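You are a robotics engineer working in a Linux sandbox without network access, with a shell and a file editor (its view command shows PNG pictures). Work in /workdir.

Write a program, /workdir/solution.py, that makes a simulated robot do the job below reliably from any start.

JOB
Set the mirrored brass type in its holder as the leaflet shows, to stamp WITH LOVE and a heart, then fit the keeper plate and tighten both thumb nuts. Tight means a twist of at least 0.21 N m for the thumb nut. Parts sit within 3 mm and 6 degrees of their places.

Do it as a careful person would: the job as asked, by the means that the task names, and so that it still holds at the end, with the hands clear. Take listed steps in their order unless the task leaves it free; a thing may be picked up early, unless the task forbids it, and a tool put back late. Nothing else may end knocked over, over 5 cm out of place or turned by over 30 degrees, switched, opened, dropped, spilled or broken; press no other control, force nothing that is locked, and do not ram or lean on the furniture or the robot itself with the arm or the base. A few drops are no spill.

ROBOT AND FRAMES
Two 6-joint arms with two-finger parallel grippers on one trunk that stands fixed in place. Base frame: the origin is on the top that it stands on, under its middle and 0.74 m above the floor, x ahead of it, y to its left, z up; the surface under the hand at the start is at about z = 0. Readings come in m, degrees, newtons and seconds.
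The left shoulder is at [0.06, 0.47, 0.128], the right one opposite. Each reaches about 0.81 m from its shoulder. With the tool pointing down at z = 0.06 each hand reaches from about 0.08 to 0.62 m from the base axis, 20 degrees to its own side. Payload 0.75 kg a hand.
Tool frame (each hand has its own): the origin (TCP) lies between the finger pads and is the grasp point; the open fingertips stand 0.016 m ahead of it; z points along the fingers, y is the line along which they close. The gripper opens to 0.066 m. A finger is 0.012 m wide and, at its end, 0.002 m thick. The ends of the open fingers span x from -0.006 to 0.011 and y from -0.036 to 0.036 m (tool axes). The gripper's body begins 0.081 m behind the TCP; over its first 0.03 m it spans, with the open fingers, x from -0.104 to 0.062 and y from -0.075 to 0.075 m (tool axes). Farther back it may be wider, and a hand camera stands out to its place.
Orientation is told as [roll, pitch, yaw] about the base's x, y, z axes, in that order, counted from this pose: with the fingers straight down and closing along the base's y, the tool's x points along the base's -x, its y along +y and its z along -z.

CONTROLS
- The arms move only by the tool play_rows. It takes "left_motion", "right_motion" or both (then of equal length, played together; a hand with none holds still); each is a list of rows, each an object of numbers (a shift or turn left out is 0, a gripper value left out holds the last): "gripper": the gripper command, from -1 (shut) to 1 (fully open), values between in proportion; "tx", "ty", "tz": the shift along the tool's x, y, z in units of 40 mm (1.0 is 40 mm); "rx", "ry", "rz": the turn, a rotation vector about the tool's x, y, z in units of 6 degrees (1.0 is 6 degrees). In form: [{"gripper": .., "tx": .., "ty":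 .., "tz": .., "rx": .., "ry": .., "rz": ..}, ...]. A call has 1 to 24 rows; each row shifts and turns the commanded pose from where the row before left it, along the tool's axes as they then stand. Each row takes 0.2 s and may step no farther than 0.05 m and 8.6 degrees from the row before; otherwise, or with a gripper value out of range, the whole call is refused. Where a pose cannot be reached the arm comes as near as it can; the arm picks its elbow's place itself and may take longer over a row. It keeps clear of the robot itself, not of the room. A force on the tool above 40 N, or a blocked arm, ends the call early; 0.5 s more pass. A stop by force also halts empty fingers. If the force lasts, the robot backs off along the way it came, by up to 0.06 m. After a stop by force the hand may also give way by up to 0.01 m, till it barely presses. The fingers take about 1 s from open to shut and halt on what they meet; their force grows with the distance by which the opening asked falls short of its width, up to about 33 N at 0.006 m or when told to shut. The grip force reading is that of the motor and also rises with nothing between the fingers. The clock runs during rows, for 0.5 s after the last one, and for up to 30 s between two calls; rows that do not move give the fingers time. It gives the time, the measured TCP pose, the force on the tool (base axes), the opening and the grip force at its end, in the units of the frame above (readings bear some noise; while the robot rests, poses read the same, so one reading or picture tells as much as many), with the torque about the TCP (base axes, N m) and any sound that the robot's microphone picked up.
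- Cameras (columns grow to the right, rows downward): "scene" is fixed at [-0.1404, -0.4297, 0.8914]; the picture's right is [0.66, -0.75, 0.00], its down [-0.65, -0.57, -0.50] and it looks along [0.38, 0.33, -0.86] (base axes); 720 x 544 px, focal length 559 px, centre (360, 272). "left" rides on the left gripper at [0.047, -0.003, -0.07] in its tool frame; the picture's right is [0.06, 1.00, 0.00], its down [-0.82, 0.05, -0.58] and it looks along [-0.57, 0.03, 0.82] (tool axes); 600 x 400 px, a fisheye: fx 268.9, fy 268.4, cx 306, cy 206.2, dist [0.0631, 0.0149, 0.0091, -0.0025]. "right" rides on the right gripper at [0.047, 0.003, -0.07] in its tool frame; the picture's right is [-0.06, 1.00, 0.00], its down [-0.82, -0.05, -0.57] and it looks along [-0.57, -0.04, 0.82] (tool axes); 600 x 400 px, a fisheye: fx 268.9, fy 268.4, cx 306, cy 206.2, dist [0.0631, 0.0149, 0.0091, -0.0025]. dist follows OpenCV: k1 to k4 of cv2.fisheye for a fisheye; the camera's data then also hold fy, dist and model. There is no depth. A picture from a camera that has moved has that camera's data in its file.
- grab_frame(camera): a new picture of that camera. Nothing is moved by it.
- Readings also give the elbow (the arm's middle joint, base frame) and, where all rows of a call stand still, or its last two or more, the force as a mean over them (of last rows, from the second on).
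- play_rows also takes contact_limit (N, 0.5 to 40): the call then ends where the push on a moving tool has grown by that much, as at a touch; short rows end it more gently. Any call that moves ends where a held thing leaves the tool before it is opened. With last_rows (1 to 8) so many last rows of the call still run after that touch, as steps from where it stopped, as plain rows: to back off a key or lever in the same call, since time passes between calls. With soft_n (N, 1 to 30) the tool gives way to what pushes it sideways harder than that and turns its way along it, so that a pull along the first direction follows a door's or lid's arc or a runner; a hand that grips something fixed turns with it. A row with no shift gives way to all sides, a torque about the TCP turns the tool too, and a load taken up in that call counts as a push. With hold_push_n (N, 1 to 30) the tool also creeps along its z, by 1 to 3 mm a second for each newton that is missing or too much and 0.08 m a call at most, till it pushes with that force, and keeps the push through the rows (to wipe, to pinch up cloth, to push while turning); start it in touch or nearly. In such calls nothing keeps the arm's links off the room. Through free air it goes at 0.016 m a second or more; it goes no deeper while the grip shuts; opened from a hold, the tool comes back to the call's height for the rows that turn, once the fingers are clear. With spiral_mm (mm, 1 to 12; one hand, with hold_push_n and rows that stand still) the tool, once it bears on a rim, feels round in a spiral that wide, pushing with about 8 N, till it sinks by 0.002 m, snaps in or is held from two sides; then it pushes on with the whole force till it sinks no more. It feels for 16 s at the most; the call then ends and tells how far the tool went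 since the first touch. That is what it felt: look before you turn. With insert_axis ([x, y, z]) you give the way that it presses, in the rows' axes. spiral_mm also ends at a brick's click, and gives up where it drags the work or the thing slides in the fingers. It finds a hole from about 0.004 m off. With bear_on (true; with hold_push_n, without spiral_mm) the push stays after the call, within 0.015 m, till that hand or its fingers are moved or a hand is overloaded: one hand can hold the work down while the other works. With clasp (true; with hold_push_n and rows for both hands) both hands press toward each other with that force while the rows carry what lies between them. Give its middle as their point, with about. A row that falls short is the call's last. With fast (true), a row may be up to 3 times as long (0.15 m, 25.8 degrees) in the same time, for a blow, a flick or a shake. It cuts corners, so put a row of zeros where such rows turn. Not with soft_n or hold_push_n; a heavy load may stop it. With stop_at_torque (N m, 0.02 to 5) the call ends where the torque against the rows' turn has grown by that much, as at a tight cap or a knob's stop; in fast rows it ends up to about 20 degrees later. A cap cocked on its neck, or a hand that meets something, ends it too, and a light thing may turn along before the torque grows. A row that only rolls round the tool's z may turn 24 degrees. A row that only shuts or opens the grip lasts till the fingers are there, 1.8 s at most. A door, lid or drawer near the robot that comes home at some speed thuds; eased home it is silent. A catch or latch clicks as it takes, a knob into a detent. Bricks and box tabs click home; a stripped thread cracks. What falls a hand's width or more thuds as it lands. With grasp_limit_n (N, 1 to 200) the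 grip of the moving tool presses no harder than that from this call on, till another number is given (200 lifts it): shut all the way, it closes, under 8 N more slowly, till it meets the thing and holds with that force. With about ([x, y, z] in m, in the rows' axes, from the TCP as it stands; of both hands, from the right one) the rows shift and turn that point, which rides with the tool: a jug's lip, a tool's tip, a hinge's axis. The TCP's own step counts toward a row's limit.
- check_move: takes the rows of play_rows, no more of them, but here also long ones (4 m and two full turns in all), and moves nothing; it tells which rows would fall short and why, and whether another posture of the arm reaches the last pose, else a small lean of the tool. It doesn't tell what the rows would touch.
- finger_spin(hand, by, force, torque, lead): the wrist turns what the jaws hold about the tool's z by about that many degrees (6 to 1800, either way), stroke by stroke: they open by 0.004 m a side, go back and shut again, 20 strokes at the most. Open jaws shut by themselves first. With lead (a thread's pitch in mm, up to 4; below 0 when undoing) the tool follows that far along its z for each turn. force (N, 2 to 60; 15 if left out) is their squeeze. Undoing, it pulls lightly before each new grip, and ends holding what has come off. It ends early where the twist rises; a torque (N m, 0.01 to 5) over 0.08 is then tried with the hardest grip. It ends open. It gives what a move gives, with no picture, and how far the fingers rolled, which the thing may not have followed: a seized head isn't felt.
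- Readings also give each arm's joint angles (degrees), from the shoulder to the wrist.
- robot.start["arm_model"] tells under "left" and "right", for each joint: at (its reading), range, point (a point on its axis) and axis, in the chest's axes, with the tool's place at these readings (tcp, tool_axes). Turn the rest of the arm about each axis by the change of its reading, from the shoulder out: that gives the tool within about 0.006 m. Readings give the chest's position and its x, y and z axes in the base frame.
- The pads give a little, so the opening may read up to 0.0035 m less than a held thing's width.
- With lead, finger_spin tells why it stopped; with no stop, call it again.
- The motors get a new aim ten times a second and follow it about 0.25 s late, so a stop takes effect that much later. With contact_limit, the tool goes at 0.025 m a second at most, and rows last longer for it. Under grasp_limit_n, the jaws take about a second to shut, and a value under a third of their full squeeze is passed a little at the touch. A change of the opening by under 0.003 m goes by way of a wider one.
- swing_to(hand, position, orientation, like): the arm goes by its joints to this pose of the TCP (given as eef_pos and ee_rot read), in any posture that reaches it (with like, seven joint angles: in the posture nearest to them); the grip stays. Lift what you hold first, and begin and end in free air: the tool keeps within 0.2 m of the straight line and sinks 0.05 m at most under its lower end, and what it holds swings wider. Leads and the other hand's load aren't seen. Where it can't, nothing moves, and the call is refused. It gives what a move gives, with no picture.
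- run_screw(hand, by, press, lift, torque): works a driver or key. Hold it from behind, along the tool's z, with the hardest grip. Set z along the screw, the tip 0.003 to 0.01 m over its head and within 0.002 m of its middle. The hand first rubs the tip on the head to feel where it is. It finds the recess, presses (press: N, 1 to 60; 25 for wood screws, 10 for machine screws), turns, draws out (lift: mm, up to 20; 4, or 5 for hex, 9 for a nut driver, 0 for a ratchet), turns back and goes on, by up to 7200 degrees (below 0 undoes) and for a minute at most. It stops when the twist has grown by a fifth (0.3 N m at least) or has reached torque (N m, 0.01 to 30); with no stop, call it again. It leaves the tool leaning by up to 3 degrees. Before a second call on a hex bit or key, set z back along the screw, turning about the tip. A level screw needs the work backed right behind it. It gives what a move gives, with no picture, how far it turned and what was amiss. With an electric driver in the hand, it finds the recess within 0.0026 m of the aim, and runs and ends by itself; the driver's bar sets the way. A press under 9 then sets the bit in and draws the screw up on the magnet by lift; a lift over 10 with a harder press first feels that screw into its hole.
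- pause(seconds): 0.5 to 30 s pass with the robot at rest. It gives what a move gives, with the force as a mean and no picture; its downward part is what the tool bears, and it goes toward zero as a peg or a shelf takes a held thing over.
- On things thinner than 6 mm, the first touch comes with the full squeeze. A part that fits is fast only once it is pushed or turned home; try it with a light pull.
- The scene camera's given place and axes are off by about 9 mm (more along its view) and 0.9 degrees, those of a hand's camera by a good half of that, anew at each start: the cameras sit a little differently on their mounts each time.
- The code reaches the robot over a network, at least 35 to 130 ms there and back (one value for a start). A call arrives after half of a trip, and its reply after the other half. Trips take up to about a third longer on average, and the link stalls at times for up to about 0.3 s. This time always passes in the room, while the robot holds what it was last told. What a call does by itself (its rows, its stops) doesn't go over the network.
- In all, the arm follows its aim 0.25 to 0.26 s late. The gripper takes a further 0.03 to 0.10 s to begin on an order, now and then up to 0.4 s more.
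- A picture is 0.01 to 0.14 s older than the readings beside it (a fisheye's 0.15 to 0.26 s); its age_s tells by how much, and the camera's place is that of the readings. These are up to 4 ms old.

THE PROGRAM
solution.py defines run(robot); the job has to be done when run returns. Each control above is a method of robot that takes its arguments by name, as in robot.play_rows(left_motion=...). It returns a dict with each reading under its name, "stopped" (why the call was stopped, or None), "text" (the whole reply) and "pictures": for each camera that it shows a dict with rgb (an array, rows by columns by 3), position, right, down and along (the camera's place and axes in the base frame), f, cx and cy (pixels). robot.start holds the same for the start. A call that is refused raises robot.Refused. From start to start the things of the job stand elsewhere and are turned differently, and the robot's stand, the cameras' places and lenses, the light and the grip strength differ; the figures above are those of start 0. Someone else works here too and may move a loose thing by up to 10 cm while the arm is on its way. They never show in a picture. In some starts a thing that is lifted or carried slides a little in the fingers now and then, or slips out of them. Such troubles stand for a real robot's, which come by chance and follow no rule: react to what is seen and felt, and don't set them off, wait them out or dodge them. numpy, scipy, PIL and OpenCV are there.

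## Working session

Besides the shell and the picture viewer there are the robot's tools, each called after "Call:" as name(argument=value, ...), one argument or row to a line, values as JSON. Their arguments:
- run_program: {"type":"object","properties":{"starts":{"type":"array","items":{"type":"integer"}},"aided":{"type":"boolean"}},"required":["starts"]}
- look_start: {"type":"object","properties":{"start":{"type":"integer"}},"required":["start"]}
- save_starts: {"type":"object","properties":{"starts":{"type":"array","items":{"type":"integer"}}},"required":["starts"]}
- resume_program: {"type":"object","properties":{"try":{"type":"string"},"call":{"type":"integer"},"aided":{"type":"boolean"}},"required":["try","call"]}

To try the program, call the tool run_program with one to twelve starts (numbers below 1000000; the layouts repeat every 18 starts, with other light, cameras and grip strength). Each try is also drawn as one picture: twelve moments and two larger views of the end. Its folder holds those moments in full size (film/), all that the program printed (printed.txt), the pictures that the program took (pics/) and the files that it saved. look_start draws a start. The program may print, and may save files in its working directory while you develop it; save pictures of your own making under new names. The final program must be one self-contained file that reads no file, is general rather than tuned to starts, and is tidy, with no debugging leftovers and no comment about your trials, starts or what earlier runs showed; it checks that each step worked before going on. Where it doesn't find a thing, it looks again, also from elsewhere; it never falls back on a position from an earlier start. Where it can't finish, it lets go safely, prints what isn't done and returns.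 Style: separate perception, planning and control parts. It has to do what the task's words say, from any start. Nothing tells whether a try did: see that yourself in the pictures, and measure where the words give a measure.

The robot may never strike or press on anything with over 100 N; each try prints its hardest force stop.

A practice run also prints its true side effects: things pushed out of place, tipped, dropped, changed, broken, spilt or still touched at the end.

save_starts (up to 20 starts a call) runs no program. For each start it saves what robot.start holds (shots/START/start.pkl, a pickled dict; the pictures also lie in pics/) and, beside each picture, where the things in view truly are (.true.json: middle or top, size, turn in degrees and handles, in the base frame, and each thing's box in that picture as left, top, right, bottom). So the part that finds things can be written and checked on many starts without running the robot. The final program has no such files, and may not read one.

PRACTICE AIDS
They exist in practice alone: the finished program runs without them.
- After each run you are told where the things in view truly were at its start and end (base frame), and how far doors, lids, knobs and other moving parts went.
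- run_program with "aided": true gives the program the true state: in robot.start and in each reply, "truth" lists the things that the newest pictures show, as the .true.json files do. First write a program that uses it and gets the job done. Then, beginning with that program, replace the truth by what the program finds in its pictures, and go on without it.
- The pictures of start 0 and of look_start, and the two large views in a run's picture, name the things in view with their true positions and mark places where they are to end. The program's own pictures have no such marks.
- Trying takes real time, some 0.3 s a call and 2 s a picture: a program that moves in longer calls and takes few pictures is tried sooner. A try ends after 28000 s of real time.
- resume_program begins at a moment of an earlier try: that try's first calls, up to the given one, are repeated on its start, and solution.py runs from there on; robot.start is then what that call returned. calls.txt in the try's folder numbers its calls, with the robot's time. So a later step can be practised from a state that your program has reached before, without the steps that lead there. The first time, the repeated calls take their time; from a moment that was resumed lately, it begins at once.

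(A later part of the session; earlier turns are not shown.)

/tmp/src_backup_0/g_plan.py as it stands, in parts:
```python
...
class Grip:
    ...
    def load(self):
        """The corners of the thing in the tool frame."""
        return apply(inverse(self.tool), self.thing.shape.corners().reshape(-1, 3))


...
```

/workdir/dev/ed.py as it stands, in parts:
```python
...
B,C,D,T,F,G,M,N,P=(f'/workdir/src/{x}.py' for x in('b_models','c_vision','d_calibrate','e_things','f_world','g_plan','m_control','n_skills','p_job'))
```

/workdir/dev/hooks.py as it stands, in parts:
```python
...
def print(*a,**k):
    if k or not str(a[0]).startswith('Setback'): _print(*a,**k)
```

```bash
cd /workdir; cat src/p_job.py src/g_plan.py
```

```text
# ======================================================================================
# The job
# ======================================================================================

def explore(rig):
    """Calibrates the arms and finds everything on the table, if need be from other heights too."""
    eyes = [hand.eye for hand in rig.hands]
    for lift in 0, 30 * MM, 15 * MM:
        for eye in eyes:
            eye.set(np.zeros(18))
        pictures = survey(rig, lift)
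        poses = calibrate(eyes, pictures)
        leaflet = find_leaflet(pictures, poses["board"]) if poses else None
        if leaflet is not None:
            world = World(poses, leaflet, [apply(eye.base, eye.linkage.shoulder) for eye in eyes])
            world.take_stock(pictures)
            return world
    raise Setback("the board, the holder, the keeper and the leaflet were not all found")


def turned(seat, angles):
    return [seat @ pose(rot_z(angle * DEG)) for angle in angles]


class Job(Fitter):
    """Decides step by step what is to be done next, and makes up for setbacks."""

    def __init__(self, rig, world):
        super().__init__(rig, world)
        self.missing = []  # things that have to be looked for
        self.surveys = 0

    def undone(self):
        world = self.world
        return ([f"set {name}" for name in ROW[len(world.row):]] + ["fit the keeper"] * (not world.fitted)
                + ["tighten a nut"] * (2 - len(world.tight)))

    def work(self):
        setbacks = 0
        for _ in range(160):
            if not self.undone() or setbacks > 35 or self.surveys > 5:
                return
            try:
                self.step()
            except Setback as setback:
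                print(f"Setback: {setback}")
                log('SETBACK', setback)
                setbacks += 1
                self.missing += [setback.thing] if isinstance(setback, Missing) else []

    def step(self):
        world = self.world
        loose_nuts = [nut for nut in world.fitted[1:] if nut not in world.tight]
        if any(hand.held for hand in self.hands):
            self.put_away()
        elif self.missing:
            self.search(self.missing.pop())
        elif len(world.row) < len(ROW):
            name = ROW[len(world.row)]
            seats = turned(slot_pose(len(world.row)), (0, 180) if name in SYMMETRIC else (0,))
            self.fetch(name, self.choose_block(name), seats, self.set_block)
        elif self.row_checks:
            self.row_checks -= 1
            self.even_row()
            self.row_checks = 0
        elif not world.fitted:
            self.fetch("keeper", world.keeper, turned(shift(0, 0, RAIL_TOP), (0, 180)), self.fit_keeper)
        elif loose_nuts:
            self.tighten(loose_nuts[0])
        else:
            nut = max(world.nuts[::-1], key=lambda nut: nut.sure and nut.standing, default=None)
            sides = [-world.seat(fitted)[1, 3] for fitted in world.fitted[1:]] or [world.seat(nut or world.holder)[1, 3]]
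            stud = shift(0, math.copysign(STUD_OFFSET, sides[0]), STUD_TOP)
            self.fetch("nut", nut, turned(stud, range(0, 360, 30)), self.start_nut)

    def choose_block(self, name):
        """The block that is the one wanted, or else the one that most likely is."""
        def doubt(block):
            if block.name == name:
                return 0 if block.sure else 1
            if block.name is None:
                return 2 if block.standing else 3
            return 5 if block.sure else 4

        block = min(self.world.blocks[::-1], key=doubt, default=None)
        return block if block and doubt(block) < 5 else None

    def fetch(self, name, thing, seats, fit):
        """Takes a thing one stage nearer to one of its seats."""
        world = self.world
        if thing is None:
            return self.look_over()
        goals = [world.holder.pose @ seat for seat in seats]
        move = Planner(world, self.hands, thing, goals).plan()
        if not move:
            raise Missing(thing, "cannot be taken")
        old = thing.pose
        move = self.approach(move)
        log('approach', name, thing.name, thing.sure, bool(move), step_between(old, thing.pose)/([MM]*3+[DEG]*3))
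        if thing in world.blocks and thing.standing and not thing.sure:
            self.read_closely(thing)
        elif move and (thing.name == name or not thing.standing):
            self.pick(move)
            where, final = Planner(world, self.hands, thing, goals).place(move.hand, move.hand.held)
            if where is None:
                raise Setback(f"there is no place for the {name}")
            if final:
                fit(move.hand, inverse(world.holder.pose) @ where)
            else:
                self.put_down(move.hand, where)

    def read_closely(self, block):
        pictures = block.views[-1:] + self.look_at(block.middle + 15 * MM * UP, 2, 0.13)
        lead = self.world.name_block(block, pictures)
        log('read closely', block.name, lead)
        if block.name is None:
            raise Missing(block, "cannot be read")
        block.sure = True

    def put_away(self):
        for hand in self.hands:
            if hand.held and hand.held.thing in self.world.row:
                self.let_go(hand, hand.carried)
            elif hand.held:
                hand.rise()
                self.check_hold(hand)
                planner = Planner(self.world, self.hands, hand.held.thing, [self.origin])
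                self.put_down(hand, planner.refuge(hand, hand.held, self.origin))

    def search(self, thing):
        """Looks for a thing round the place where it was last known to be."""
        self.world.forget(thing)
        if thing in (self.world.holder, self.world.keeper):
            self.look_over()
        else:
            self.world.take_stock(self.look_at(thing.middle, 4, 0.22), around(thing.middle, 0.14))
            for found in self.world.loose:
                found.confirmed = length(found.middle - thing.middle) < 6 * MM
        log('stock', [(t.name, np.round(t.middle * 1e3).astype(int).tolist(), round(tilt_of(t.pose[:3, 2]) / DEG)) for t in self.world.loose if length(t.middle - thing.middle) < 0.16])

    def look_over(self):
        self.surveys += 1
        for hand in self.hands:
            self.park(hand)
        pictures = survey(self.rig, self.surveys % 3 * 12 * MM)
        self.world.find_bars(pictures)
        self.world.take_stock(pictures)
        log('survey', [(t.name, np.round(t.middle * 1e3).astype(int).tolist(), round(tilt_of(t.pose[:3, 2]) / DEG)) for t in self.world.loose])

    def leave(self):
        """Lets go of what is held and takes both hands clear."""
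        for action in [self.put_away] * 2 + [functools.partial(self.park, hand) for hand in self.hands]:
            try:
                action()
            except Setback as setback:
                print(f"Setback: {setback}")


def run(robot):
    rig = Rig(robot)
    try:
        job = Job(rig, explore(rig))
    except Setback as setback:
        print(f"Nothing was done: {setback}")
        return
    job.work()
    job.leave()
    print("Not done: " + ", ".join(job.undone()) if job.undone() else "The job is done.")


# ======================================================================================
# Planning
# ======================================================================================

TRAVEL = 70 * MM  # whatever moves across the table keeps above this height
FULL_OPENING = 66 * MM
MOST_LEAN = 53 * DEG
RELEASE = 7 * MM  # by this much the fingers open to let go


def finger_skin(opening):
    finger = FINGER + [0, opening / 2, 0]
    return np.vstack([finger, finger * [1, -1, 1]])


def lifted(tool, skin):
    """A tool pose raised till the hand and these points on it are at the height for travel."""
    lowest = min(apply(tool, skin)[:, 2].min(), (apply(tool, PALM[:, :3])[:, 2] - PALM[:, 3]).min())
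    return raised(tool, max(TRAVEL - lowest, 0))


class Room:
    """The solids among which the hands have to move."""

    def __init__(self, world, without=()):
        solids = [(inverse(where), corners) for where, boxes in world.solids(without) for corners in boxes]
        self.frames, self.boxes = (np.array(column) for column in zip(*solids))
        self.boxes[0, 1, 2] -= 3 * MM  # the fingertips may come close to the board and the table
        self.table = -3 * MM

    def distances(self, points, which=slice(None)):
        """Distance of each point (the last axis) from each of these solids."""
        frames, boxes = self.frames[which], self.boxes[which, :, :, None]
        local = frames[:, :3, :3] @ points.T + frames[:, :3, 3:]
        beyond = np.maximum(boxes[:, 0] - local, local - boxes[:, 1])
        return np.sqrt((np.maximum(beyond, 0) ** 2).sum(1)) + np.minimum(beyond.max(1), 0)

    def gap(self, points, radii=0.0):
        """Least distance of balls from the solids and the table, as far as it is small."""
        centre = points.mean(0, keepdims=True)
        near = self.distances(centre)[:, 0] < np.max(length(points - centre) + radii) + 20 * MM
        heights = points[None, :, 2] - self.table
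        return float((np.vstack([heights, self.distances(points, near)]) - radii).min())

    def ease(self, eye, tool, skin=None):
        """How freely an arm takes a pose: 1 is ample, 0 is touching or at the limit of a joint."""
        joints = eye.joints(tool)
        ease = min(eye.linkage.margin(joints) / (8 * DEG), 1)
        if ease > 0 and skin is not None:
            ease = min(ease, self.gap(apply(tool, skin)) / (5 * MM))
        if ease > 0:
            shoulder, elbow, wrist = apply(eye.base, eye.linkage.chain(joints + eye.offsets)[1][1:4])
            share = np.linspace(0, 1, 7)[:, None]
            palm, upper_arm = apply(tool, PALM[:, :3]), shoulder + share * (elbow - shoulder)
            gap = min(self.gap(palm, PALM[:, 3]), self.gap(wrist + share * (elbow - wrist), 35 * MM))
            # The robot keeps the hand well away from its own upper arm.
            own_gap = (length(palm - upper_arm[:, None]) - PALM[:, 3]).min() - 55 * MM
            ease = min(ease, gap / (14 * MM), own_gap / (75 * MM))
        return ease

    def access(self, eye, tool, skin=None, load=()):
        """The same for a pose to which the hand comes down from above."""
        ease = self.ease(eye, tool, skin)
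        if ease > 0:
            ease = min(ease, self.ease(eye, lifted(tool, np.vstack([FINGER[:8], *load]))))
        return ease


class Grip:
    """A way to hold a thing: the tool's pose in the frame of the thing, and the width held.

    Only a square grip serves to put the thing in its place on the holder.
    """

    def __init__(self, thing, tool, width, square, cost):
        self.thing, self.tool, self.width, self.square, self.cost = thing, tool, width, square, cost

    @property
    def load(self):
        """The corners of the thing in the tool frame."""
        return apply(inverse(self.tool), self.thing.shape.corners().reshape(-1, 3))


def pinch(point, closing, approach):
    """The tool pose that has its pads at a point."""
    return pose(np.column_stack([cross(closing, approach), closing, approach]), point) @ inverse(PAD)


def block_grips(block, where):
    height = block.shape.height
    for axis, sign, angle in itertools.product(range(3), (1, -1), range(-180, 180, 10)):
        closing = sign * np.eye(3)[axis]
        if abs(where[2, axis]) > 0.4 or (axis == 0 and where[2, 2] < -0.5):
            continue
        approach = rotation(closing * angle * DEG) @ ((0, 0, -1) if axis < 2 else (1, 0, 0))
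        lean = tilt_of(-where[:3, :3] @ approach)
        if lean > MOST_LEAN:
            continue
        width = (2 * SHANK_HALF, 2 * BLOCK_HALF, block.shape.solid[-1, 1, 2])[axis]
        point = UP * (height - 7 * MM if axis < 2 and where[2, 2] > -0.5 else width / 2)
        for rise in (0, 4 * MM) if abs(where[2, 2]) < 0.5 else (0,):
            yield Grip(block, pinch(point + rise * where[2, :3], closing, approach), width,
                       axis == angle == rise == 0, lean / DEG / 50 + (axis == 2) + rise / (4 * MM))


def nut_grips(nut, where):
    flat = tilt_of(where[:3, 2]) < 7 * DEG
    level = heading(cross(UP, where[2, :3]))
    for yaw, lean, rise in itertools.product(range(0, 360, 15), range(-50, 51, 10), (0, 3 * MM)):
        closing = rot_z(level + yaw * DEG)[:, 0]
        approach = rotation(closing * lean * DEG) @ -UP
        if lean % 20 == 0 if flat else abs(where[2, :3] @ closing) < 0.45:
            tool = pinch((5.5 * MM + rise) * UP, closing, approach) @ shift(2.5 * MM * (lean == 0), 0, 0)
            if tilt_of(-where[:3, :3] @ approach) < MOST_LEAN:
                cost = abs(lean) / 50 + rise / (3 * MM) + 2 * abs(where[2, :3] @ closing)
                yield Grip(nut, tool, 2 * NUT_RADIUS, flat and lean == rise == 0, cost)


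def keeper_grips(keeper, _):
    for sign in 1, -1:
        yield Grip(keeper, pinch(1.5 * MM * UP, np.array([sign, 0.0, 0.0]), -UP), 42 * MM, True, 0)


def grips_of(thing, where):
    return {NUT: nut_grips, KEEPER: keeper_grips}.get(thing.shape, block_grips)(thing, where)


class Move:
    """A hand takes a thing with a grip, coming down with this opening."""

    def __init__(self, hand, grip, opening, ease):
        self.hand, self.grip, self.opening, self.ease = hand, grip, opening, ease


class Planner:
    """Finds how a thing gets to one of its goals, if need be by way of rests on the table.

    At a rest the thing may be stood up, gripped anew or taken over by the other hand.
    """

    # Pairs of the number of rests and the least ease, in the order in which they are tried.
    LEVELS = (0, 0.9), (0, 0.55), (1, 0.9), (1, 0.55), (0, 0.3), (1, 0.3), (2, 0.55), (2, 0.3), (1, 0.1), (2, 0.1)

    def __init__(self, world, hands, thing, goals, without=()):
        self.world, self.hands, self.thing, self.goals = world, hands, thing, goals
        self.room = Room(world, [thing, *without])
        self.known = {}

    def remember(self, key, work):
            self.known[key] = work()

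    @staticmethod
    def promise(hand, tool):
        """1 for a tool pose that is new, less for one at which the hand has failed before."""
        failures = sum(length(step_between(tool, old) / ([8 * MM] * 3 + [15 * DEG] * 3)) < 1 for old in hand.failed)
        return 1 / (1 + failures) ** 2

    def take(self, hand, grip, where):
        """The Move with the opening that suits best."""
        tool, best = where @ grip.tool, Move(hand, grip, grip.width, -1.0)
        limit = self.room.access(hand.eye, tool) * self.promise(hand, tool)
        for spare, worth in (16 * MM, 1.0), (10 * MM, 0.85), (6 * MM, 0.5):
            if min(limit, worth) > max(best.ease, 0):
                opening = min(grip.width + spare, FULL_OPENING)
                ease = min(limit, worth, self.room.gap(apply(tool, finger_skin(opening))) / (4 * MM))
                best = Move(hand, grip, opening, ease) if ease > best.ease else best
        return best

    def moves(self, where, square):
        """The ways to take the thing from a pose, the most natural first."""
        def cost(move):
            joints = move.hand.eye.joints(where @ move.grip.tool)
            return move.grip.cost + 0.1 * abs(joints[5]) - 0.3 * min(joints[2], 1.3) - 2 * move.ease

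        grips = [grip for grip in grips_of(self.thing, where) if grip.square or not square]
        moves = [self.take(hand, grip, where) for hand in self.hands for grip in grips]
        return sorted((move for move in moves if move.ease > 0), key=cost)

    def rests(self):
        """Poses on free spots near the goal: first those that stand, then those that lie."""
        spots = ground_grid((0.12, 0.44), (-0.36, 0.37), 0, 15 * MM).reshape(-1, 3).astype(float)
        spots[:, 2] = self.world.ground(spots)
        edge = np.abs(apply(inverse(self.world.board), spots)[:, :2]) - BOARD[1, :2]
        free = self.room.distances(spots + 12 * MM * UP)[1:].min(0)
        keep = (np.abs(edge.max(1)) > 22 * MM) & (free > 26 * MM)
        spots, free = spots[keep], free[keep]
        merit = 4 * np.minimum(free, 50 * MM) - length(spots - self.goals[0][:3, 3])
        chosen = []
        for spot in spots[np.argsort(-merit)]:
            if len(chosen) < 14 and all(length(spot - other) > 55 * MM for other in chosen):
                chosen.append(spot)
        kinds = [np.eye(4)]
        if self.thing.shape is not NUT:
            lying = rest_poses(self.thing.shape)[2:]
            kinds += lying + [rest @ pose(rot_z(180 * DEG)) for rest in lying]
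        return [[pose(rot_z(yaw * DEG), spot) @ kind for spot in chosen for yaw in range(0, 360, 30)]
                for kind in kinds]

    def destination(self, hand, grip, rests, need):
        """Where a hand brings what it holds, with so many rests yet to come; None if nowhere."""
        def access(where, skin):
            return self.remember((id(hand), grip, where.tobytes()), lambda: self.room.access(
                hand.eye, where @ grip.tool, skin, grip.load) * self.promise(hand, where @ grip.tool))

        if rests == 0:
            goals = [goal for goal in self.goals if grip.square and access(goal, None) >= need]
            return min(goals, key=lambda goal: abs(hand.eye.joints(goal @ grip.tool)[5]), default=None)
        skin, tried = finger_skin(grip.width + RELEASE), 0
        for kind in self.remember("rests", self.rests)[:1 if rests == 1 else None]:
            if tilt_of(-(kind[0] @ grip.tool)[:3, 2]) < MOST_LEAN + 3 * DEG:
                for where in kind:
                    if access(where, skin) >= need:
                        if self.first_move(where, rests - 1, need):
                            return where
                        tried += 1
                        if rests > 1 and tried > 8:
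                            return None
        return None

    def first_move(self, where, rests, need):
        def search():
            moves = self.remember((where.tobytes(), rests == 0), lambda: self.moves(where, rests == 0))
            return next((move for move in moves if move.ease >= need
                         and self.destination(move.hand, move.grip, rests, need) is not None), None)
        return self.remember((where.tobytes(), rests, need), search)

    def plan(self, least_rests=0):
        """The Move with which the thing's way begins, or None."""
        moves = (self.first_move(self.thing.pose, *level) for level in self.LEVELS if level[0] >= least_rests)
        return next((move for move in moves if move), None)

    def place(self, hand, grip, least_rests=0):
        """Where a hand puts down what it holds, and whether that is the goal."""
        for rests, need in self.LEVELS:
            where = self.destination(hand, grip, rests, need) if rests >= least_rests else None
            if where is not None:
                return where, rests == 0
        return None, False

    def refuge(self, hand, grip, origin):
        """Where a hand can put away what it holds: where it came from, or else on a free spot."""
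        skin = finger_skin(grip.width + RELEASE)
        places = [origin] + ([] if self.thing.shape is KEEPER else sum(self.rests(), []))
        eases = ((self.room.access(hand.eye, where @ grip.tool, skin, grip.load)
                  * self.promise(hand, where @ grip.tool), where) for where in places)
        return next((where for ease, where in eases if ease > 0.3), origin)

    def renew(self, move, tool):
        """The Move that comes nearest to a planned tool pose now that the thing has been measured."""
        grips = [grip for grip in grips_of(self.thing, self.thing.pose) if grip.square or not move.grip.square]
        misses = [length(step_between(tool, self.thing.pose @ grip.tool) / ([15 * MM] * 3 + [20 * DEG] * 3))
                  for grip in grips]
        moves = [(self.take(move.hand, grip, self.thing.pose), miss) for grip, miss in zip(grips, misses) if miss < 1]
        moves = [(new, miss) for new, miss in moves if new.ease > 0.5 * move.ease]
        return max(moves, key=lambda pair: pair[0].ease - pair[1], default=[None])[0]


def eased(first, goals):
    """Joint goals with a last step that slows down, so that the arm does not overshoot."""
    while True:
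        before, last = ([first] + goals)[-2:]
        if np.abs(last - before)[:3].max() < 1.2 * DEG and np.abs(last - before).max() < 3 * DEG:
            return goals
        goals = goals[:-1] + [before + 0.6 * (last - before), last]


def straight(eye, first, last, step):
    """Joint goals along a short straight line."""
    change = step_between(first, last)
    count = math.ceil(max(length(change[:3]) / step, length(change[3:]) / (8 * DEG), 1))
    return [eye.joints(first @ step_pose(change * k / count)) for k in range(1, count + 1)]


def sweep(eye, stops, skin, pace=1.0):
    """Joint goals that lead evenly through these joint angles and keep the height for travel."""
    goals = []
    for first, last in zip(stops, stops[1:]):
        distance = length(eye.tool(last)[:3, 3] - eye.tool(first)[:3, 3])
        count = math.ceil(max(distance / (40 * MM), np.abs(last - first).sum() / (22 * DEG), 0.5) / pace)
        goals += [eye.joints(lifted(eye.tool(first + (last - first) * k / count), skin))
                  for k in range(1, count + 1)]
    return eased(stops[0], goals)


def plan_route(room, hand, target, skin, pace):
    """Joint goals to a target; where the direct way is tight, by way of open ground."""
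    eye, first, last = hand.eye, hand.joints, hand.eye.joints(target)
    ways = [[]]
    for x, y in (0.25, 0.24), (0.24, 0.10), (0.29, 0.36):
        hub = eye.joints(tool_pose((x, hand.side * y, 0.13)))
        early, late = np.append(hub[:5], first[5]), np.append(hub[:5], last[5])
        ways += [[early], [late], [early, late]]
    ample = min(room.ease(eye, hand.tool, skin), room.ease(eye, target, skin), 0.9) - 0.1
    best = -np.inf, None
    for way in ways:
        goals = sweep(eye, [first, *way, last], skin, pace)
        ease = min(room.ease(eye, eye.tool(goal), skin) for goal in goals)
        best = (ease, goals) if ease > best[0] else best
        if ease >= ample:
            break
    if best[0] < min(ample, 0):
        raise Setback(f"there is no free way for the {hand.name} arm")
    return best[1]


def plan_views(room, hands, point, count, distance=0.2):
    """Pairs of a hand and a tool pose that show a point from as many sides as may be."""
    options, skin = [], finger_skin(FULL_OPENING)
    for hand, yaw, pitch in itertools.product(hands, range(0, 360, 30), (10, -15, 30)):
        tool = tool_pose((0, 0, 0), yaw * DEG, pitch * DEG)
        camera = tool @ hand.eye.mount
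        sight = camera[:3, :3] @ unit(np.array([0, -0.25, 1]))
        tool = lifted(shift(*(point - distance * sight - camera[:3, 3])) @ tool, skin)
        ease = room.ease(hand.eye, tool, skin)
        if ease > 0.5:
            options.append((ease - sight[2] + hand.side * np.sign(point[1]), sight, hand, tool))
    chosen = []
    while options and len(chosen) < count:
        merits = [merit - 3 * sum((sight @ other[1]) ** 8 for other in chosen) for merit, sight, _, _ in options]
        chosen.append(options.pop(int(np.argmax(merits))))
    return [option[2:] for option in chosen]


def over_nut(eye, where, wrist):
    """The tool pose from which the fingers turn a nut, with the wrist at an angle."""
    tool = where @ pose(TOOL_DOWN, 20 * MM * UP)
    return tool @ pose(rot_z(wrist - eye.joints(tool)[5]))


def plan_strokes(room, hands, where):
    """The hand that best turns a nut, and the angles of its wrist at both ends of a stroke."""
    options, skin, angles = [], finger_skin(2 * NUT_RADIUS + 14 * MM), np.arange(-165, 166, 15) * DEG
    for hand in hands:
        tools = [over_nut(hand.eye, where, angle) for angle in angles]
        eases = [room.access(hand.eye, tool, skin) * Planner.promise(hand, tool) for tool in tools]
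        bent = min(hand.eye.joints(tools[0])[2], 1.3)
        for first, last in itertools.combinations(range(len(angles)), 2):
            ease = min(eases[first:last + 1])
            if last - first in (6, 9, 12, 15) and ease > 0:
                merit = min(ease, 0.7) + 0.1 * bent + 0.01 * (last - first) - 0.001 * abs(angles[first] + angles[last])
                options.append((merit, hand, angles[first], angles[last]))
    if not options:
        raise Setback("no hand can turn the nut")
    return max(options, key=lambda option: option[0])[1:]
```

```bash
cd /workdir; cat dev/lg.sh dev/hooks.py dev/m_a.py dev/m_f.py dev/build.sh; W=200 dev/lg.sh 026_start8 '.' 418 447 | uniq | head -70
```

```text
#!/bin/sh
# lg.sh run pattern [from] [to]: compact log lines
sed -e 's/ cpu=[0-9]*//' -e "s/finger_spin {'hand': '\(.\)[a-z]*', 'by': \([-0-9]*\)[.0-9]*, 'torque': \([.0-9]*\), [^}]*}/SPIN \1 \2 \3/" -e 's/ *fingers rolled//' -e 's/ \/ stopped.*//' -e 's/\([0-9]\.[0-9][0-9]\)[0-9]*/\1/g' -e 's/  */ /g' /workdir/runs/$1/log.txt | awk -v a=${3:-0} -v b=${4:-99999} '{n=substr($1,2)+0} n>=a&&n<=b' | grep -E "$2" | cut -c1-${W:-200}


# ---- dev hooks
import os,sys,pickle,time,json,glob,copy,traceback
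np.set_printoptions(linewidth=220,precision=2,suppress=True)
_LOG=open('log.txt','a'); _PICS=[]; _DATA={}; _N=[0]; _RIG=[]
def log(*a):
    print(f"[{_N[0]} t={_RIG[0].readings['t']:.0f} cpu={time.process_time():.0f}]" if _RIG else '',*a,file=_LOG,flush=True)
_call=Rig.call
def _c(self,control,**a):
    if not _RIG: _RIG.append(self)
    r=_call(self,control,**a); _N[0]+=1
    if r['stopped'] or control not in('play_rows','grab_frame') or 'sound' in r['text'].lower() or 'hear' in r['text'].lower(): log(control,{k:v for k,v in a.items() if 'motion' not in k},'STOP' if r['stopped'] else '',r['stopped'],'|',' / '.join(l for l in r['text'].split('\n') if not l.startswith(('left_','right_','chest','t:')))[:700])
    return r
Rig.call=_c
_look=Hand.look
def _l(self):
    p=_look(self); p.n=_N[0]; p.hand=self.name; _PICS.append((p.n,self.name,p.joints,p.opening,_DATA.get('tag'))); return p
Hand.look=_l
def _short(n): return n.replace('letter ','').replace(' type block','').replace('steel type ','').replace('black ','').replace('thumb ','').replace(' plate','')
def _truth():
    s=int(os.getcwd().split('start')[-1].split('_')[0]); d={}
    for f in glob.glob(f'/workdir/shots/{s%18}/pics/*.true.json'):
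        for t in json.load(open(f))['things']:
            k=_short(t['name']); d[k+str(t['centre'][1]) if k=='nut' or k[:4]=='type' else k]=t
    return d
def _dump(**k):
    _DATA.update(k); rig=_RIG[0]
    pickle.dump(dict(_DATA,pics=_PICS,start=_DATA.get('start0') or {k:v for k,v in rig.robot.start.items() if k not in('truth',)},eyes={h.name:(h.eye.values,h.eye.mount) for h in rig.hands}),open('dump.pkl','wb'))
def _state(job):
    w=job.world; th=list(dict.fromkeys([w.holder,w.keeper]+w.loose+w.row+w.fitted+[h.held.thing for h in job.hands if h.held])); ix=lambda L:[th.index(t) for t in L]
    return dict(n=_N[0],things=[(next(k for k in('HOLDER','KEEPER','LETTER','BLANK','NUT') if globals()[k] is t.shape),t.pose,t.name,t.sure) for t in th],loose=ix(w.loose),row=ix(w.row),fitted=ix(w.fitted),board=w.board,leaflet=w.leaflet,anchor=w.anchor,tight=ix(w.tight),travel={th.index(k):v for k,v in w.travel.items() if k in th},
        hands=[(h.eye.values,h.eye.mount,h.eye.wood,h.lead,h.held and(th.index(h.held.thing),h.held.tool,h.held.width,h.held.square)) for h in job.hands])
_CK={}
def _check(job):
    _CK[_N[0]]=_state(job); pickle.dump(_CK,open('ck.pkl','wb'))
def _restore(st,hands):
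    for h,(v,m,wd,ld,_) in zip(hands,st['hands']): h.eye.set(v); h.eye.mount,h.eye.wood,h.lead=m,wd,ld
    w=World(dict(board=st['board'],holder=np.eye(4),keeper=np.eye(4)),st['leaflet'],[apply(h.eye.base,h.eye.linkage.shoulder) for h in hands]); th=[]
    for k,p,n,su in st['things']: th.append(Thing(globals()[k],p,n)); th[-1].sure=su
    w.holder,w.keeper=th[:2]; w.anchor=st.get('anchor',w.holder.pose); w.travel={th[k]:v for k,v in st.get('travel',{}).items()}; w.tight=[th[i] for i in st.get('tight',[])]; w.loose,w.row,w.fitted=([th[i] for i in st[k]] for k in('loose','row','fitted'))
    for h,x in zip(hands,st['hands']): h.held=x[4] and Grip(th[x[4][0]],*x[4][1:],0)
    return w
def _begin(robot):
    "rig and world, from a checkpoint when resumed (dev/resume.txt: run folder and call)"
    if robot.start['t']>1:
        run,n=open('/workdir/dev/resume.txt').read().split(); D=pickle.load(open(f'/workdir/runs/{run}/dump.pkl','rb')); now=robot.start
        class R: start=D['start']
        rig=Rig(R); rig.robot=robot; rig.readings=dict(D['start'],**now); _RIG.append(rig); _N[0]=int(n); _DATA['start0']=D['start']; rig.call('pause',seconds=.5)
        return rig,_restore(pickle.load(open(f'/workdir/runs/{run}/ck.pkl','rb'))[int(n)],rig.hands)
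    rig=Rig(robot); _DATA['tag']='survey'; w=explore(rig); _DATA['tag']='job'; return rig,w
_MOV=[]; _DATA['mov']=_MOV; _send=Hand.send; _follow=Hand.follow
def _s(self,rows,**o):
    if not hasattr(self,'cmd'): self.cmd=self.read_pose()
    q0=self.joints; cs=[self.linkage.solve(self.cmd)]
    for r in rows:
        self.cmd=self.cmd@step_pose(np.array([r.get(k,0) for k in("tx","ty","tz","rx","ry","rz")])*([.04]*3+[6*DEG]*3)); cs.append(self.linkage.solve(self.cmd))
    try: return _send(self,rows,**o)
    finally: _MOV.append(dict(n=_N[0],hand=self.name,q0=q0,q1=self.joints,cs=np.array(cs),lead=self.lead.copy(),held=bool(self.held),fast=o.get('fast'),**self.__dict__.pop('info',{})))
def _f(self,goals,**o):
    self.info=dict(goal=goals[-1],touch=o.get('touch',False),rest=o.get('rest',0)); _follow(self,goals,**o)
Hand.send=_s; Hand.follow=_f
_print=print
def print(*a,**k):
    if k or not str(a[0]).startswith('Setback'): _print(*a,**k)
_step=Job.step
def _st(self):
    _check(self); _dump(); _step(self)
Job.step=_st
def run(robot):
    try:
        rig,world=_begin(robot); job=Job(rig,world); log('world',[(t.name,np.round(t.middle*1e3).astype(int).tolist(),round(tilt_of(t.pose[:3,2])/DEG)) for t in world.loose])
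        job.work(); job.leave(); log('END',job.undone()); print('END',job.undone()); _check(job)
    except Exception: log(traceback.format_exc()); print('EXC')
    _dump()
# resume before the keeper: spoil the row, cock the first nut
def _tr(rig):
    r=rig.robot.grab_frame(camera='scene'); _N[0]+=1
    tr=r.get('truth') or []; tr=tr['things'] if isinstance(tr,dict) else tr; hy=[t for t in tr if 'holder' in t['name']][0]['centre'][1]
    ys=sorted(t['centre'][1]-hy for t in tr if 'block' in t['name'] and t['centre'][2]>.033)
    return np.round((np.array(ys)-(np.arange(len(ys))-4.5)*.0143)*1e3,1),' '.join(f"{_short(t['name'])[-6:][0].upper()}{np.round(np.array(t['centre'])*1e3).astype(int).tolist()}{t['yaw']:.0f}/{t['tilt']}".replace(', ',',') for t in tr if 'nut' in t['name'] or 'holder' in t['name'] or 'keeper' in t['name'])
_step=Job.step
def _st(self):
    _check(self); _dump(); log('TRUTH',*_tr(self.rig)); _step(self)
Job.step=_st
_sn=Job.start_nut
def _s2(self,hand,seat): _sn(self,hand,shift(*(((.0027,0),(0,.0027))[len(self.world.fitted)-1]),0)@seat)
Job.start_nut=_s2
def run(robot):
    try:
        rig,world=_begin(robot); job=Job(rig,world)
        b=world.row[-1]; m=Planner(world,job.hands,b,[]).moves(b.pose,True)[0]; job.hover(m.hand,b.pose@m.grip.tool); job.grasp(m); job.shift_home(m.hand,shift(0,-.005,0)@slot_pose(9),.5)
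        job.work(); job.leave(); log('END',job.undone(),*_tr(rig)); print('END',job.undone()); _check(job)
    except Exception: log(traceback.format_exc()); print('EXC')
    _dump()
#!/bin/sh
# usage: build.sh [dev main]   (without: the final program)
cd /workdir; if [ -n "$1" ]; then cat src/[a-y]_*.py dev/hooks.py dev/$1 > solution.py; else cat src/[a-y]_*.py > solution.py; fi; python3 -m py_compile solution.py && rm -rf __pycache__ && wc -l solution.py
[418 t=653] held True [ 1.3 -0.29 -0.12 -1.46 2.56 0.27]
[420 t=656] put nut [180. 165. 0.] [ 0.3 0.8 -0.19 0.36 -0.02 0.12]
[423 t=660] TRUTH [ 0.4 0. 0.8 0.5 0.2 -0.1 -0.4 1.3 1. 0.6] H[252,61,27]-90/0 K[252,61,32]-90/0 N[176,171,7]-50/0 N[252,-51,41]-56/0
[425 t=662] approach nut nut True True [ 0.02 2.13 0. -0. -0. 1.61]
[427 t=666] pick nut left ease 1.00 open 43 lean 0 err [ 0.58 -0.37 -1.39 0.18 -0.19 0.05]
[428 t=667] width -2.7 32.7
[431 t=671] held True [ 0.59 -0.11 -0.18 -1.8 0.15 -0.25]
[431 t=671] holder [ 0.52 0.54 -0.03 -0.02 0. -0.11] 0.4 0.98 0
[432 t=673] steer [0 0 4] [-10.19 26.37 4.36] [ 0.2 -0.03 -0.21] -0.6
[433 t=674] steer [0 0 4] [-10.34 26.28 3.2 ] [-0.03 -0.03 0.09] -1.1
[434 t=674] steer [0 0 4] [-10.48 26.4 3.29] [-0.03 -0.03 0.09] -1.5
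[435 t=675] steer [0 0 4] [-11.23 27.12 3.87] [0.02 0.06 0.09] -1.5
[436 t=677] steer [ 0. 0. -5.5] [-15.94 31.97 -12.6 ] [ 0.23 0.79 -9.1 ] 8.2
[439 t=680] TRUTH [ 0.4 0. 0.8 0.5 0.2 -0.1 -0.4 1.3 1. 0.6] H[252,61,27]-90/0 K[252,61,32]-90/0 N[244,231,15]89/180 N[252,-51,41]-56/0
[439 t=680] strokes left -30 105
[441 t=683] holder [0. 0. 0. 0. 0. 0.] 0.0 0.69 0
[441 t=683] SETBACK the holder is not where it was
[442 t=683] TRUTH [ 0.4 0. 0.8 0.5 0.2 -0.1 -0.4 1.3 1. 0.6] H[252,61,27]-90/0 K[252,61,32]-90/0 N[244,231,15]89/180 N[252,-51,41]-56/0
```

```bash
cd /workdir; cat dev/h2.py; python3 dev/h2.py 026_start8:429,430,432,433,434,435,436 2>&1 | head -60; sed -n '428,442p' runs/026_start8/calls.txt | cut -c1-260; W=260 dev/lg.sh 026_start8 'bar|survey|holder' 441 520 | uniq | head
```

```text
exec(open('/workdir/dev/env.py').read())
for a in sys.argv[1:]:
    run,ns=a.split(':'); D=pickle.load(open(f'/workdir/runs/{run}/dump.pkl','rb')); ns=list(map(int,ns.split(','))); rig,w=loadck(run,ns[0])
    for m in D['mov']:
        if m['n'] in ns and 'goal' in m:
            h=rig.hands[m['hand']=='right']; T=h.eye.tool(m['q1']); G=h.eye.tool(m['goal'])
            print(run,m['n'],m['hand'][0],'q1',m['q1']/DEG,'goal-q',(m['goal']-m['q1'])/DEG,'at',T[:3,3]*1e3,'z',T[:3,2],'x',T[:3,0],'miss',(T[:3,3]-G[:3,3])*1e3)
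026_start8 429 l q1 [-68.16  10.75 107.00   0.45  63.72 -43.16] goal-q [ 0.07  0.07 -0.06 -0.03 -0.15  0.11] at [ 179.44  167.28   90.07] z [ 0.00 -0.00 -1.00] x [-0.90  0.44 -0.00] miss [-0.57  0.67  0.11]
026_start8 430 l q1 [-54.92  14.49 102.03  -1.83  65.60   7.53] goal-q [-0.26  0.14  0.01  0.74 -0.04 -0.58] at [ 250.90  181.82   91.18] z [-0.03 -0.01 -1.00] x [-0.46  0.89  0.01] miss [-0.62 -0.46  0.92]
026_start8 432 l q1 [-55.92  15.37 105.55   1.77  61.15   0.62] goal-q [ 0.11 -0.09  0.18 -0.22 -0.15  0.00] at [ 251.64  189.79   69.69] z [ 0.01  0.02 -1.00] x [-0.52  0.85  0.01] miss [ 0.32 -0.43  0.33]
026_start8 433 l q1 [-55.81  15.43 105.74   1.54  60.81   0.54] goal-q [-0.00 -0.15 -0.00  0.01  0.18  0.08] at [ 251.56  189.79   68.49] z [ 0.01  0.02 -1.00] x [-0.53  0.85  0.01] miss [ 0.24 -0.43 -0.87]
026_start8 434 l q1 [-55.81  15.39 105.76   1.54  60.83   0.53] goal-q [ 0.00 -0.11 -0.02  0.01  0.17  0.09] at [ 251.46  189.89   68.59] z [ 0.01  0.02 -1.00] x [-0.53  0.85  0.01] miss [ 0.14 -0.33 -0.77]
026_start8 435 l q1 [-55.83  15.26 105.80   1.54  61.02   0.52] goal-q [ 0.02  0.02 -0.06  0.01 -0.02  0.10] at [ 250.97  190.50   69.19] z [ 0.01  0.02 -1.00] x [-0.53  0.85  0.01] miss [-0.35  0.28 -0.17]
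026_start8 436 l q1 [-55.81  16.38 108.17   1.51  57.97   9.68] goal-q [ 0.05  0.10  0.20 -0.15 -0.13  0.73] at [ 247.70  194.93   52.14] z [ 0.00  0.03 -1.00] x [-0.38  0.92  0.02] miss [ 0.64 -0.69  1.42]
428 666.9 s play_rows
429 669.0 s play_rows
430 671.2 s play_rows
431 671.2 s grab_frame
432 672.9 s play_rows
433 673.6 s play_rows
434 674.4 s play_rows
435 675.2 s play_rows
436 676.7 s play_rows
437 678.9 s play_rows
438 680.5 s play_rows
439 680.5 s grab_frame
440 682.6 s play_rows
441 682.6 s grab_frame
442 682.7 s grab_frame
[441 t=683] holder [0. 0. 0. 0. 0. 0.] 0.0 0.69 0
[441 t=683] SETBACK the holder is not where it was
[490 t=747] bar 0.53 0.58
[490 t=747] survey [('S', [355, 256, 23], 0), ('N', [300, 256, 23], 0), ('A', [245, 287, 23], 0)]
```

```bash
cd /workdir; cat dev/h1.py; python3 dev/h1.py 026_start8:425 026_start8:431 026_start8:441 026_start8:324
```

```text
exec(open('/workdir/dev/env.py').read())
ims=[]
for a in sys.argv[1:]:
    run,n=a.split(':'); n=int(n); D=pickle.load(open(f'/workdir/runs/{run}/dump.pkl','rb'))
    class R: start=D['start']
    rig=Rig(R); p=getpic(run,n,rig); im=p.rgb.copy()
    cv2.putText(im,a,(3,15),0,.5,(255,255,255)); ims.append(im)
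save('/tmp/m.png',grid(ims,2))
```

View /tmp/m.png

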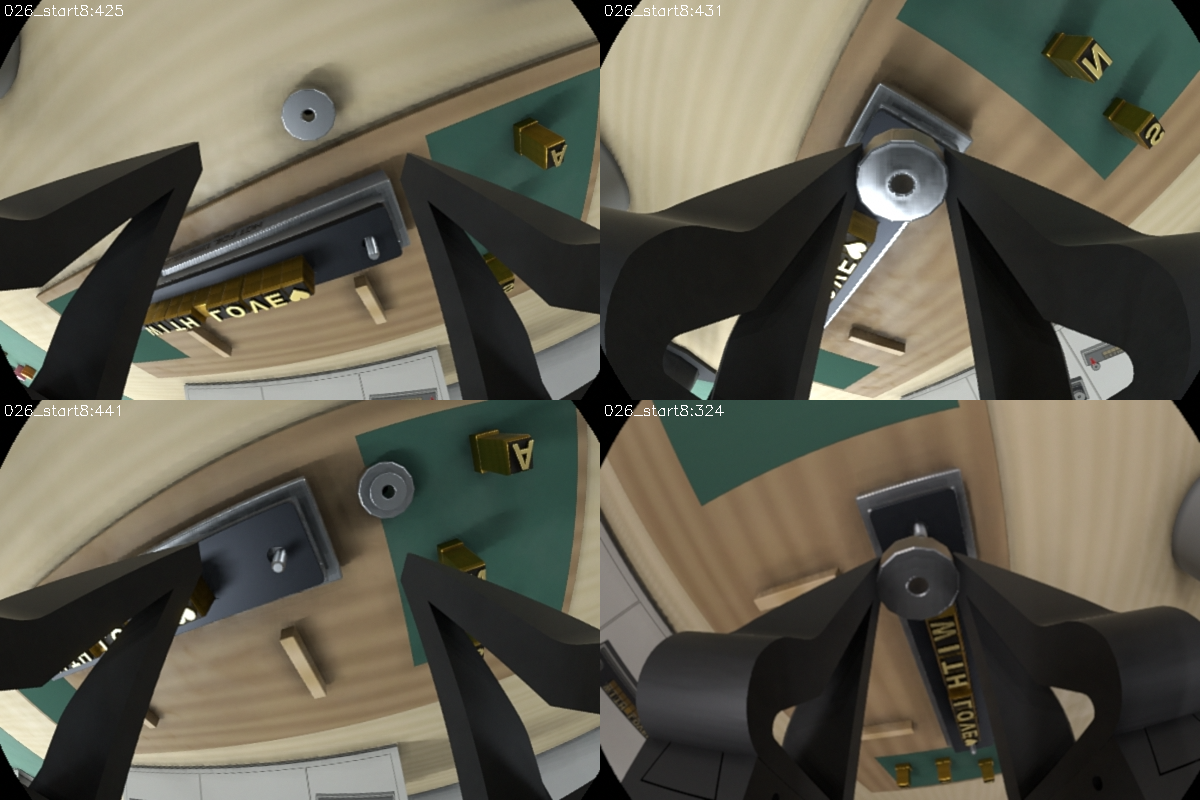

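```bash
cd /workdir; python3 - <<'E'
import pickle,numpy as np
ck=pickle.load(open('runs/026_start8/ck.pkl','rb'))
for n,s in list(ck.items())[:14]:
    H=s['things'][0][1]; print(n, np.abs(H[:3,:3].T@H[:3,:3]-np.eye(3)).max())
E
cat src/a_geometry.py | sed -n 1,110p; cat dev/ed.py
```

```text
246 1.2037866259362318e-09
278 0.00015779892596601286
296 0.00015779892596601286
301 0.0025278123564844712
315 0.0025278123564844712
340 0.01014992917514368
407 0.17546434593934812
422 0.17546434593934812
438 0.9108824173249963
441 12.448678985761514
490 181.5715459388084
491 181.5715459388084
492 181.5715459388084
493 181.5715459388084
"""Set mirrored brass type in its holder, fit the keeper plate and tighten both thumb nuts.

The file has five parts: geometry, the models of the things, perception, planning and control;
the job itself follows at the end. Lengths are in metres, angles in radians, poses are 4x4
matrices. The world frame has the table top at z = 0 and lies close to the robot's base frame.
"""
import copy
import functools
import itertools
import math

import cv2
import numpy as np

MM = 1e-3
DEG = math.pi / 180
UP = np.array([0.0, 0.0, 1.0])


class Setback(Exception):
    """A step did not work as planned."""


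# ======================================================================================
# Geometry
# ======================================================================================

def rot_x(angle):
    c, s = math.cos(angle), math.sin(angle)
    return np.array([[1, 0, 0], [0, c, -s], [0, s, c]])


def rot_y(angle):
    c, s = math.cos(angle), math.sin(angle)
    return np.array([[c, 0, s], [0, 1, 0], [-s, 0, c]])


def rot_z(angle):
    c, s = math.cos(angle), math.sin(angle)
    return np.array([[c, -s, 0], [s, c, 0], [0, 0, 1]])


def rotation(vector):
    return cv2.Rodrigues(np.asarray(vector, float))[0]


def rotation_vector(matrix):
    return cv2.Rodrigues(np.ascontiguousarray(matrix[:3, :3]))[0].ravel()


def pose(matrix=None, place=(0, 0, 0)):
    result = np.eye(4)
    if matrix is not None:
        result[:3, :3] = matrix
    result[:3, 3] = place
    return result


def shift(x, y, z):
    return pose(None, (x, y, z))


def raised(frame, height):
    return shift(0, 0, height) @ frame


def inverse(frame):
    return pose(frame[:3, :3].T, -frame[:3, :3].T @ frame[:3, 3])


def apply(frame, points):
    return np.asarray(points) @ frame[:3, :3].T + frame[:3, 3]


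def step_pose(step):
    """The pose that a small step (shift, rotation vector) stands for."""
    return pose(rotation(step[3:6]), step[:3])


def step_between(first, second):
    """The step, in the axes of the first pose, that leads to the second."""
    change = inverse(first) @ second
    return np.concatenate([change[:3, 3], rotation_vector(change)])


def adjoint(frame):
    """Matrix that carries a small step from the axes of a frame to those of its parent."""
    matrix, (x, y, z) = frame[:3, :3], frame[:3, 3]
    result = np.zeros((6, 6))
    result[:3, :3] = result[3:, 3:] = matrix
    result[:3, 3:] = np.array([[0, -z, y], [z, 0, -x], [-y, x, 0]]) @ matrix
    return result


def cross(a, b):
    return a[..., [1, 2, 0]] * b[..., [2, 0, 1]] - a[..., [2, 0, 1]] * b[..., [1, 2, 0]]


def length(vectors):
    return np.sqrt((np.asarray(vectors) ** 2).sum(-1))


def unit(vectors):
    return vectors / (length(vectors)[..., None] + 1e-12)


def wrap(angle):
    return (angle + math.pi) % (2 * math.pi) - math.pi


def sub(f,a,b,cnt=1):
    s=open(f).read(); assert s.count(a)>=1,(f,a); open(f,'w').write(s.replace(a,b,cnt))
def between(f,a,b,new):
    s=open(f).read(); i=s.index(a); j=s.index(b,i) if b else len(s); open(f,'w').write(s[:i]+new+s[j:])
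B,C,D,T,F,G,M,N,P=(f'/workdir/src/{x}.py' for x in('b_models','c_vision','d_calibrate','e_things','f_world','g_plan','m_control','n_skills','p_job'))
```

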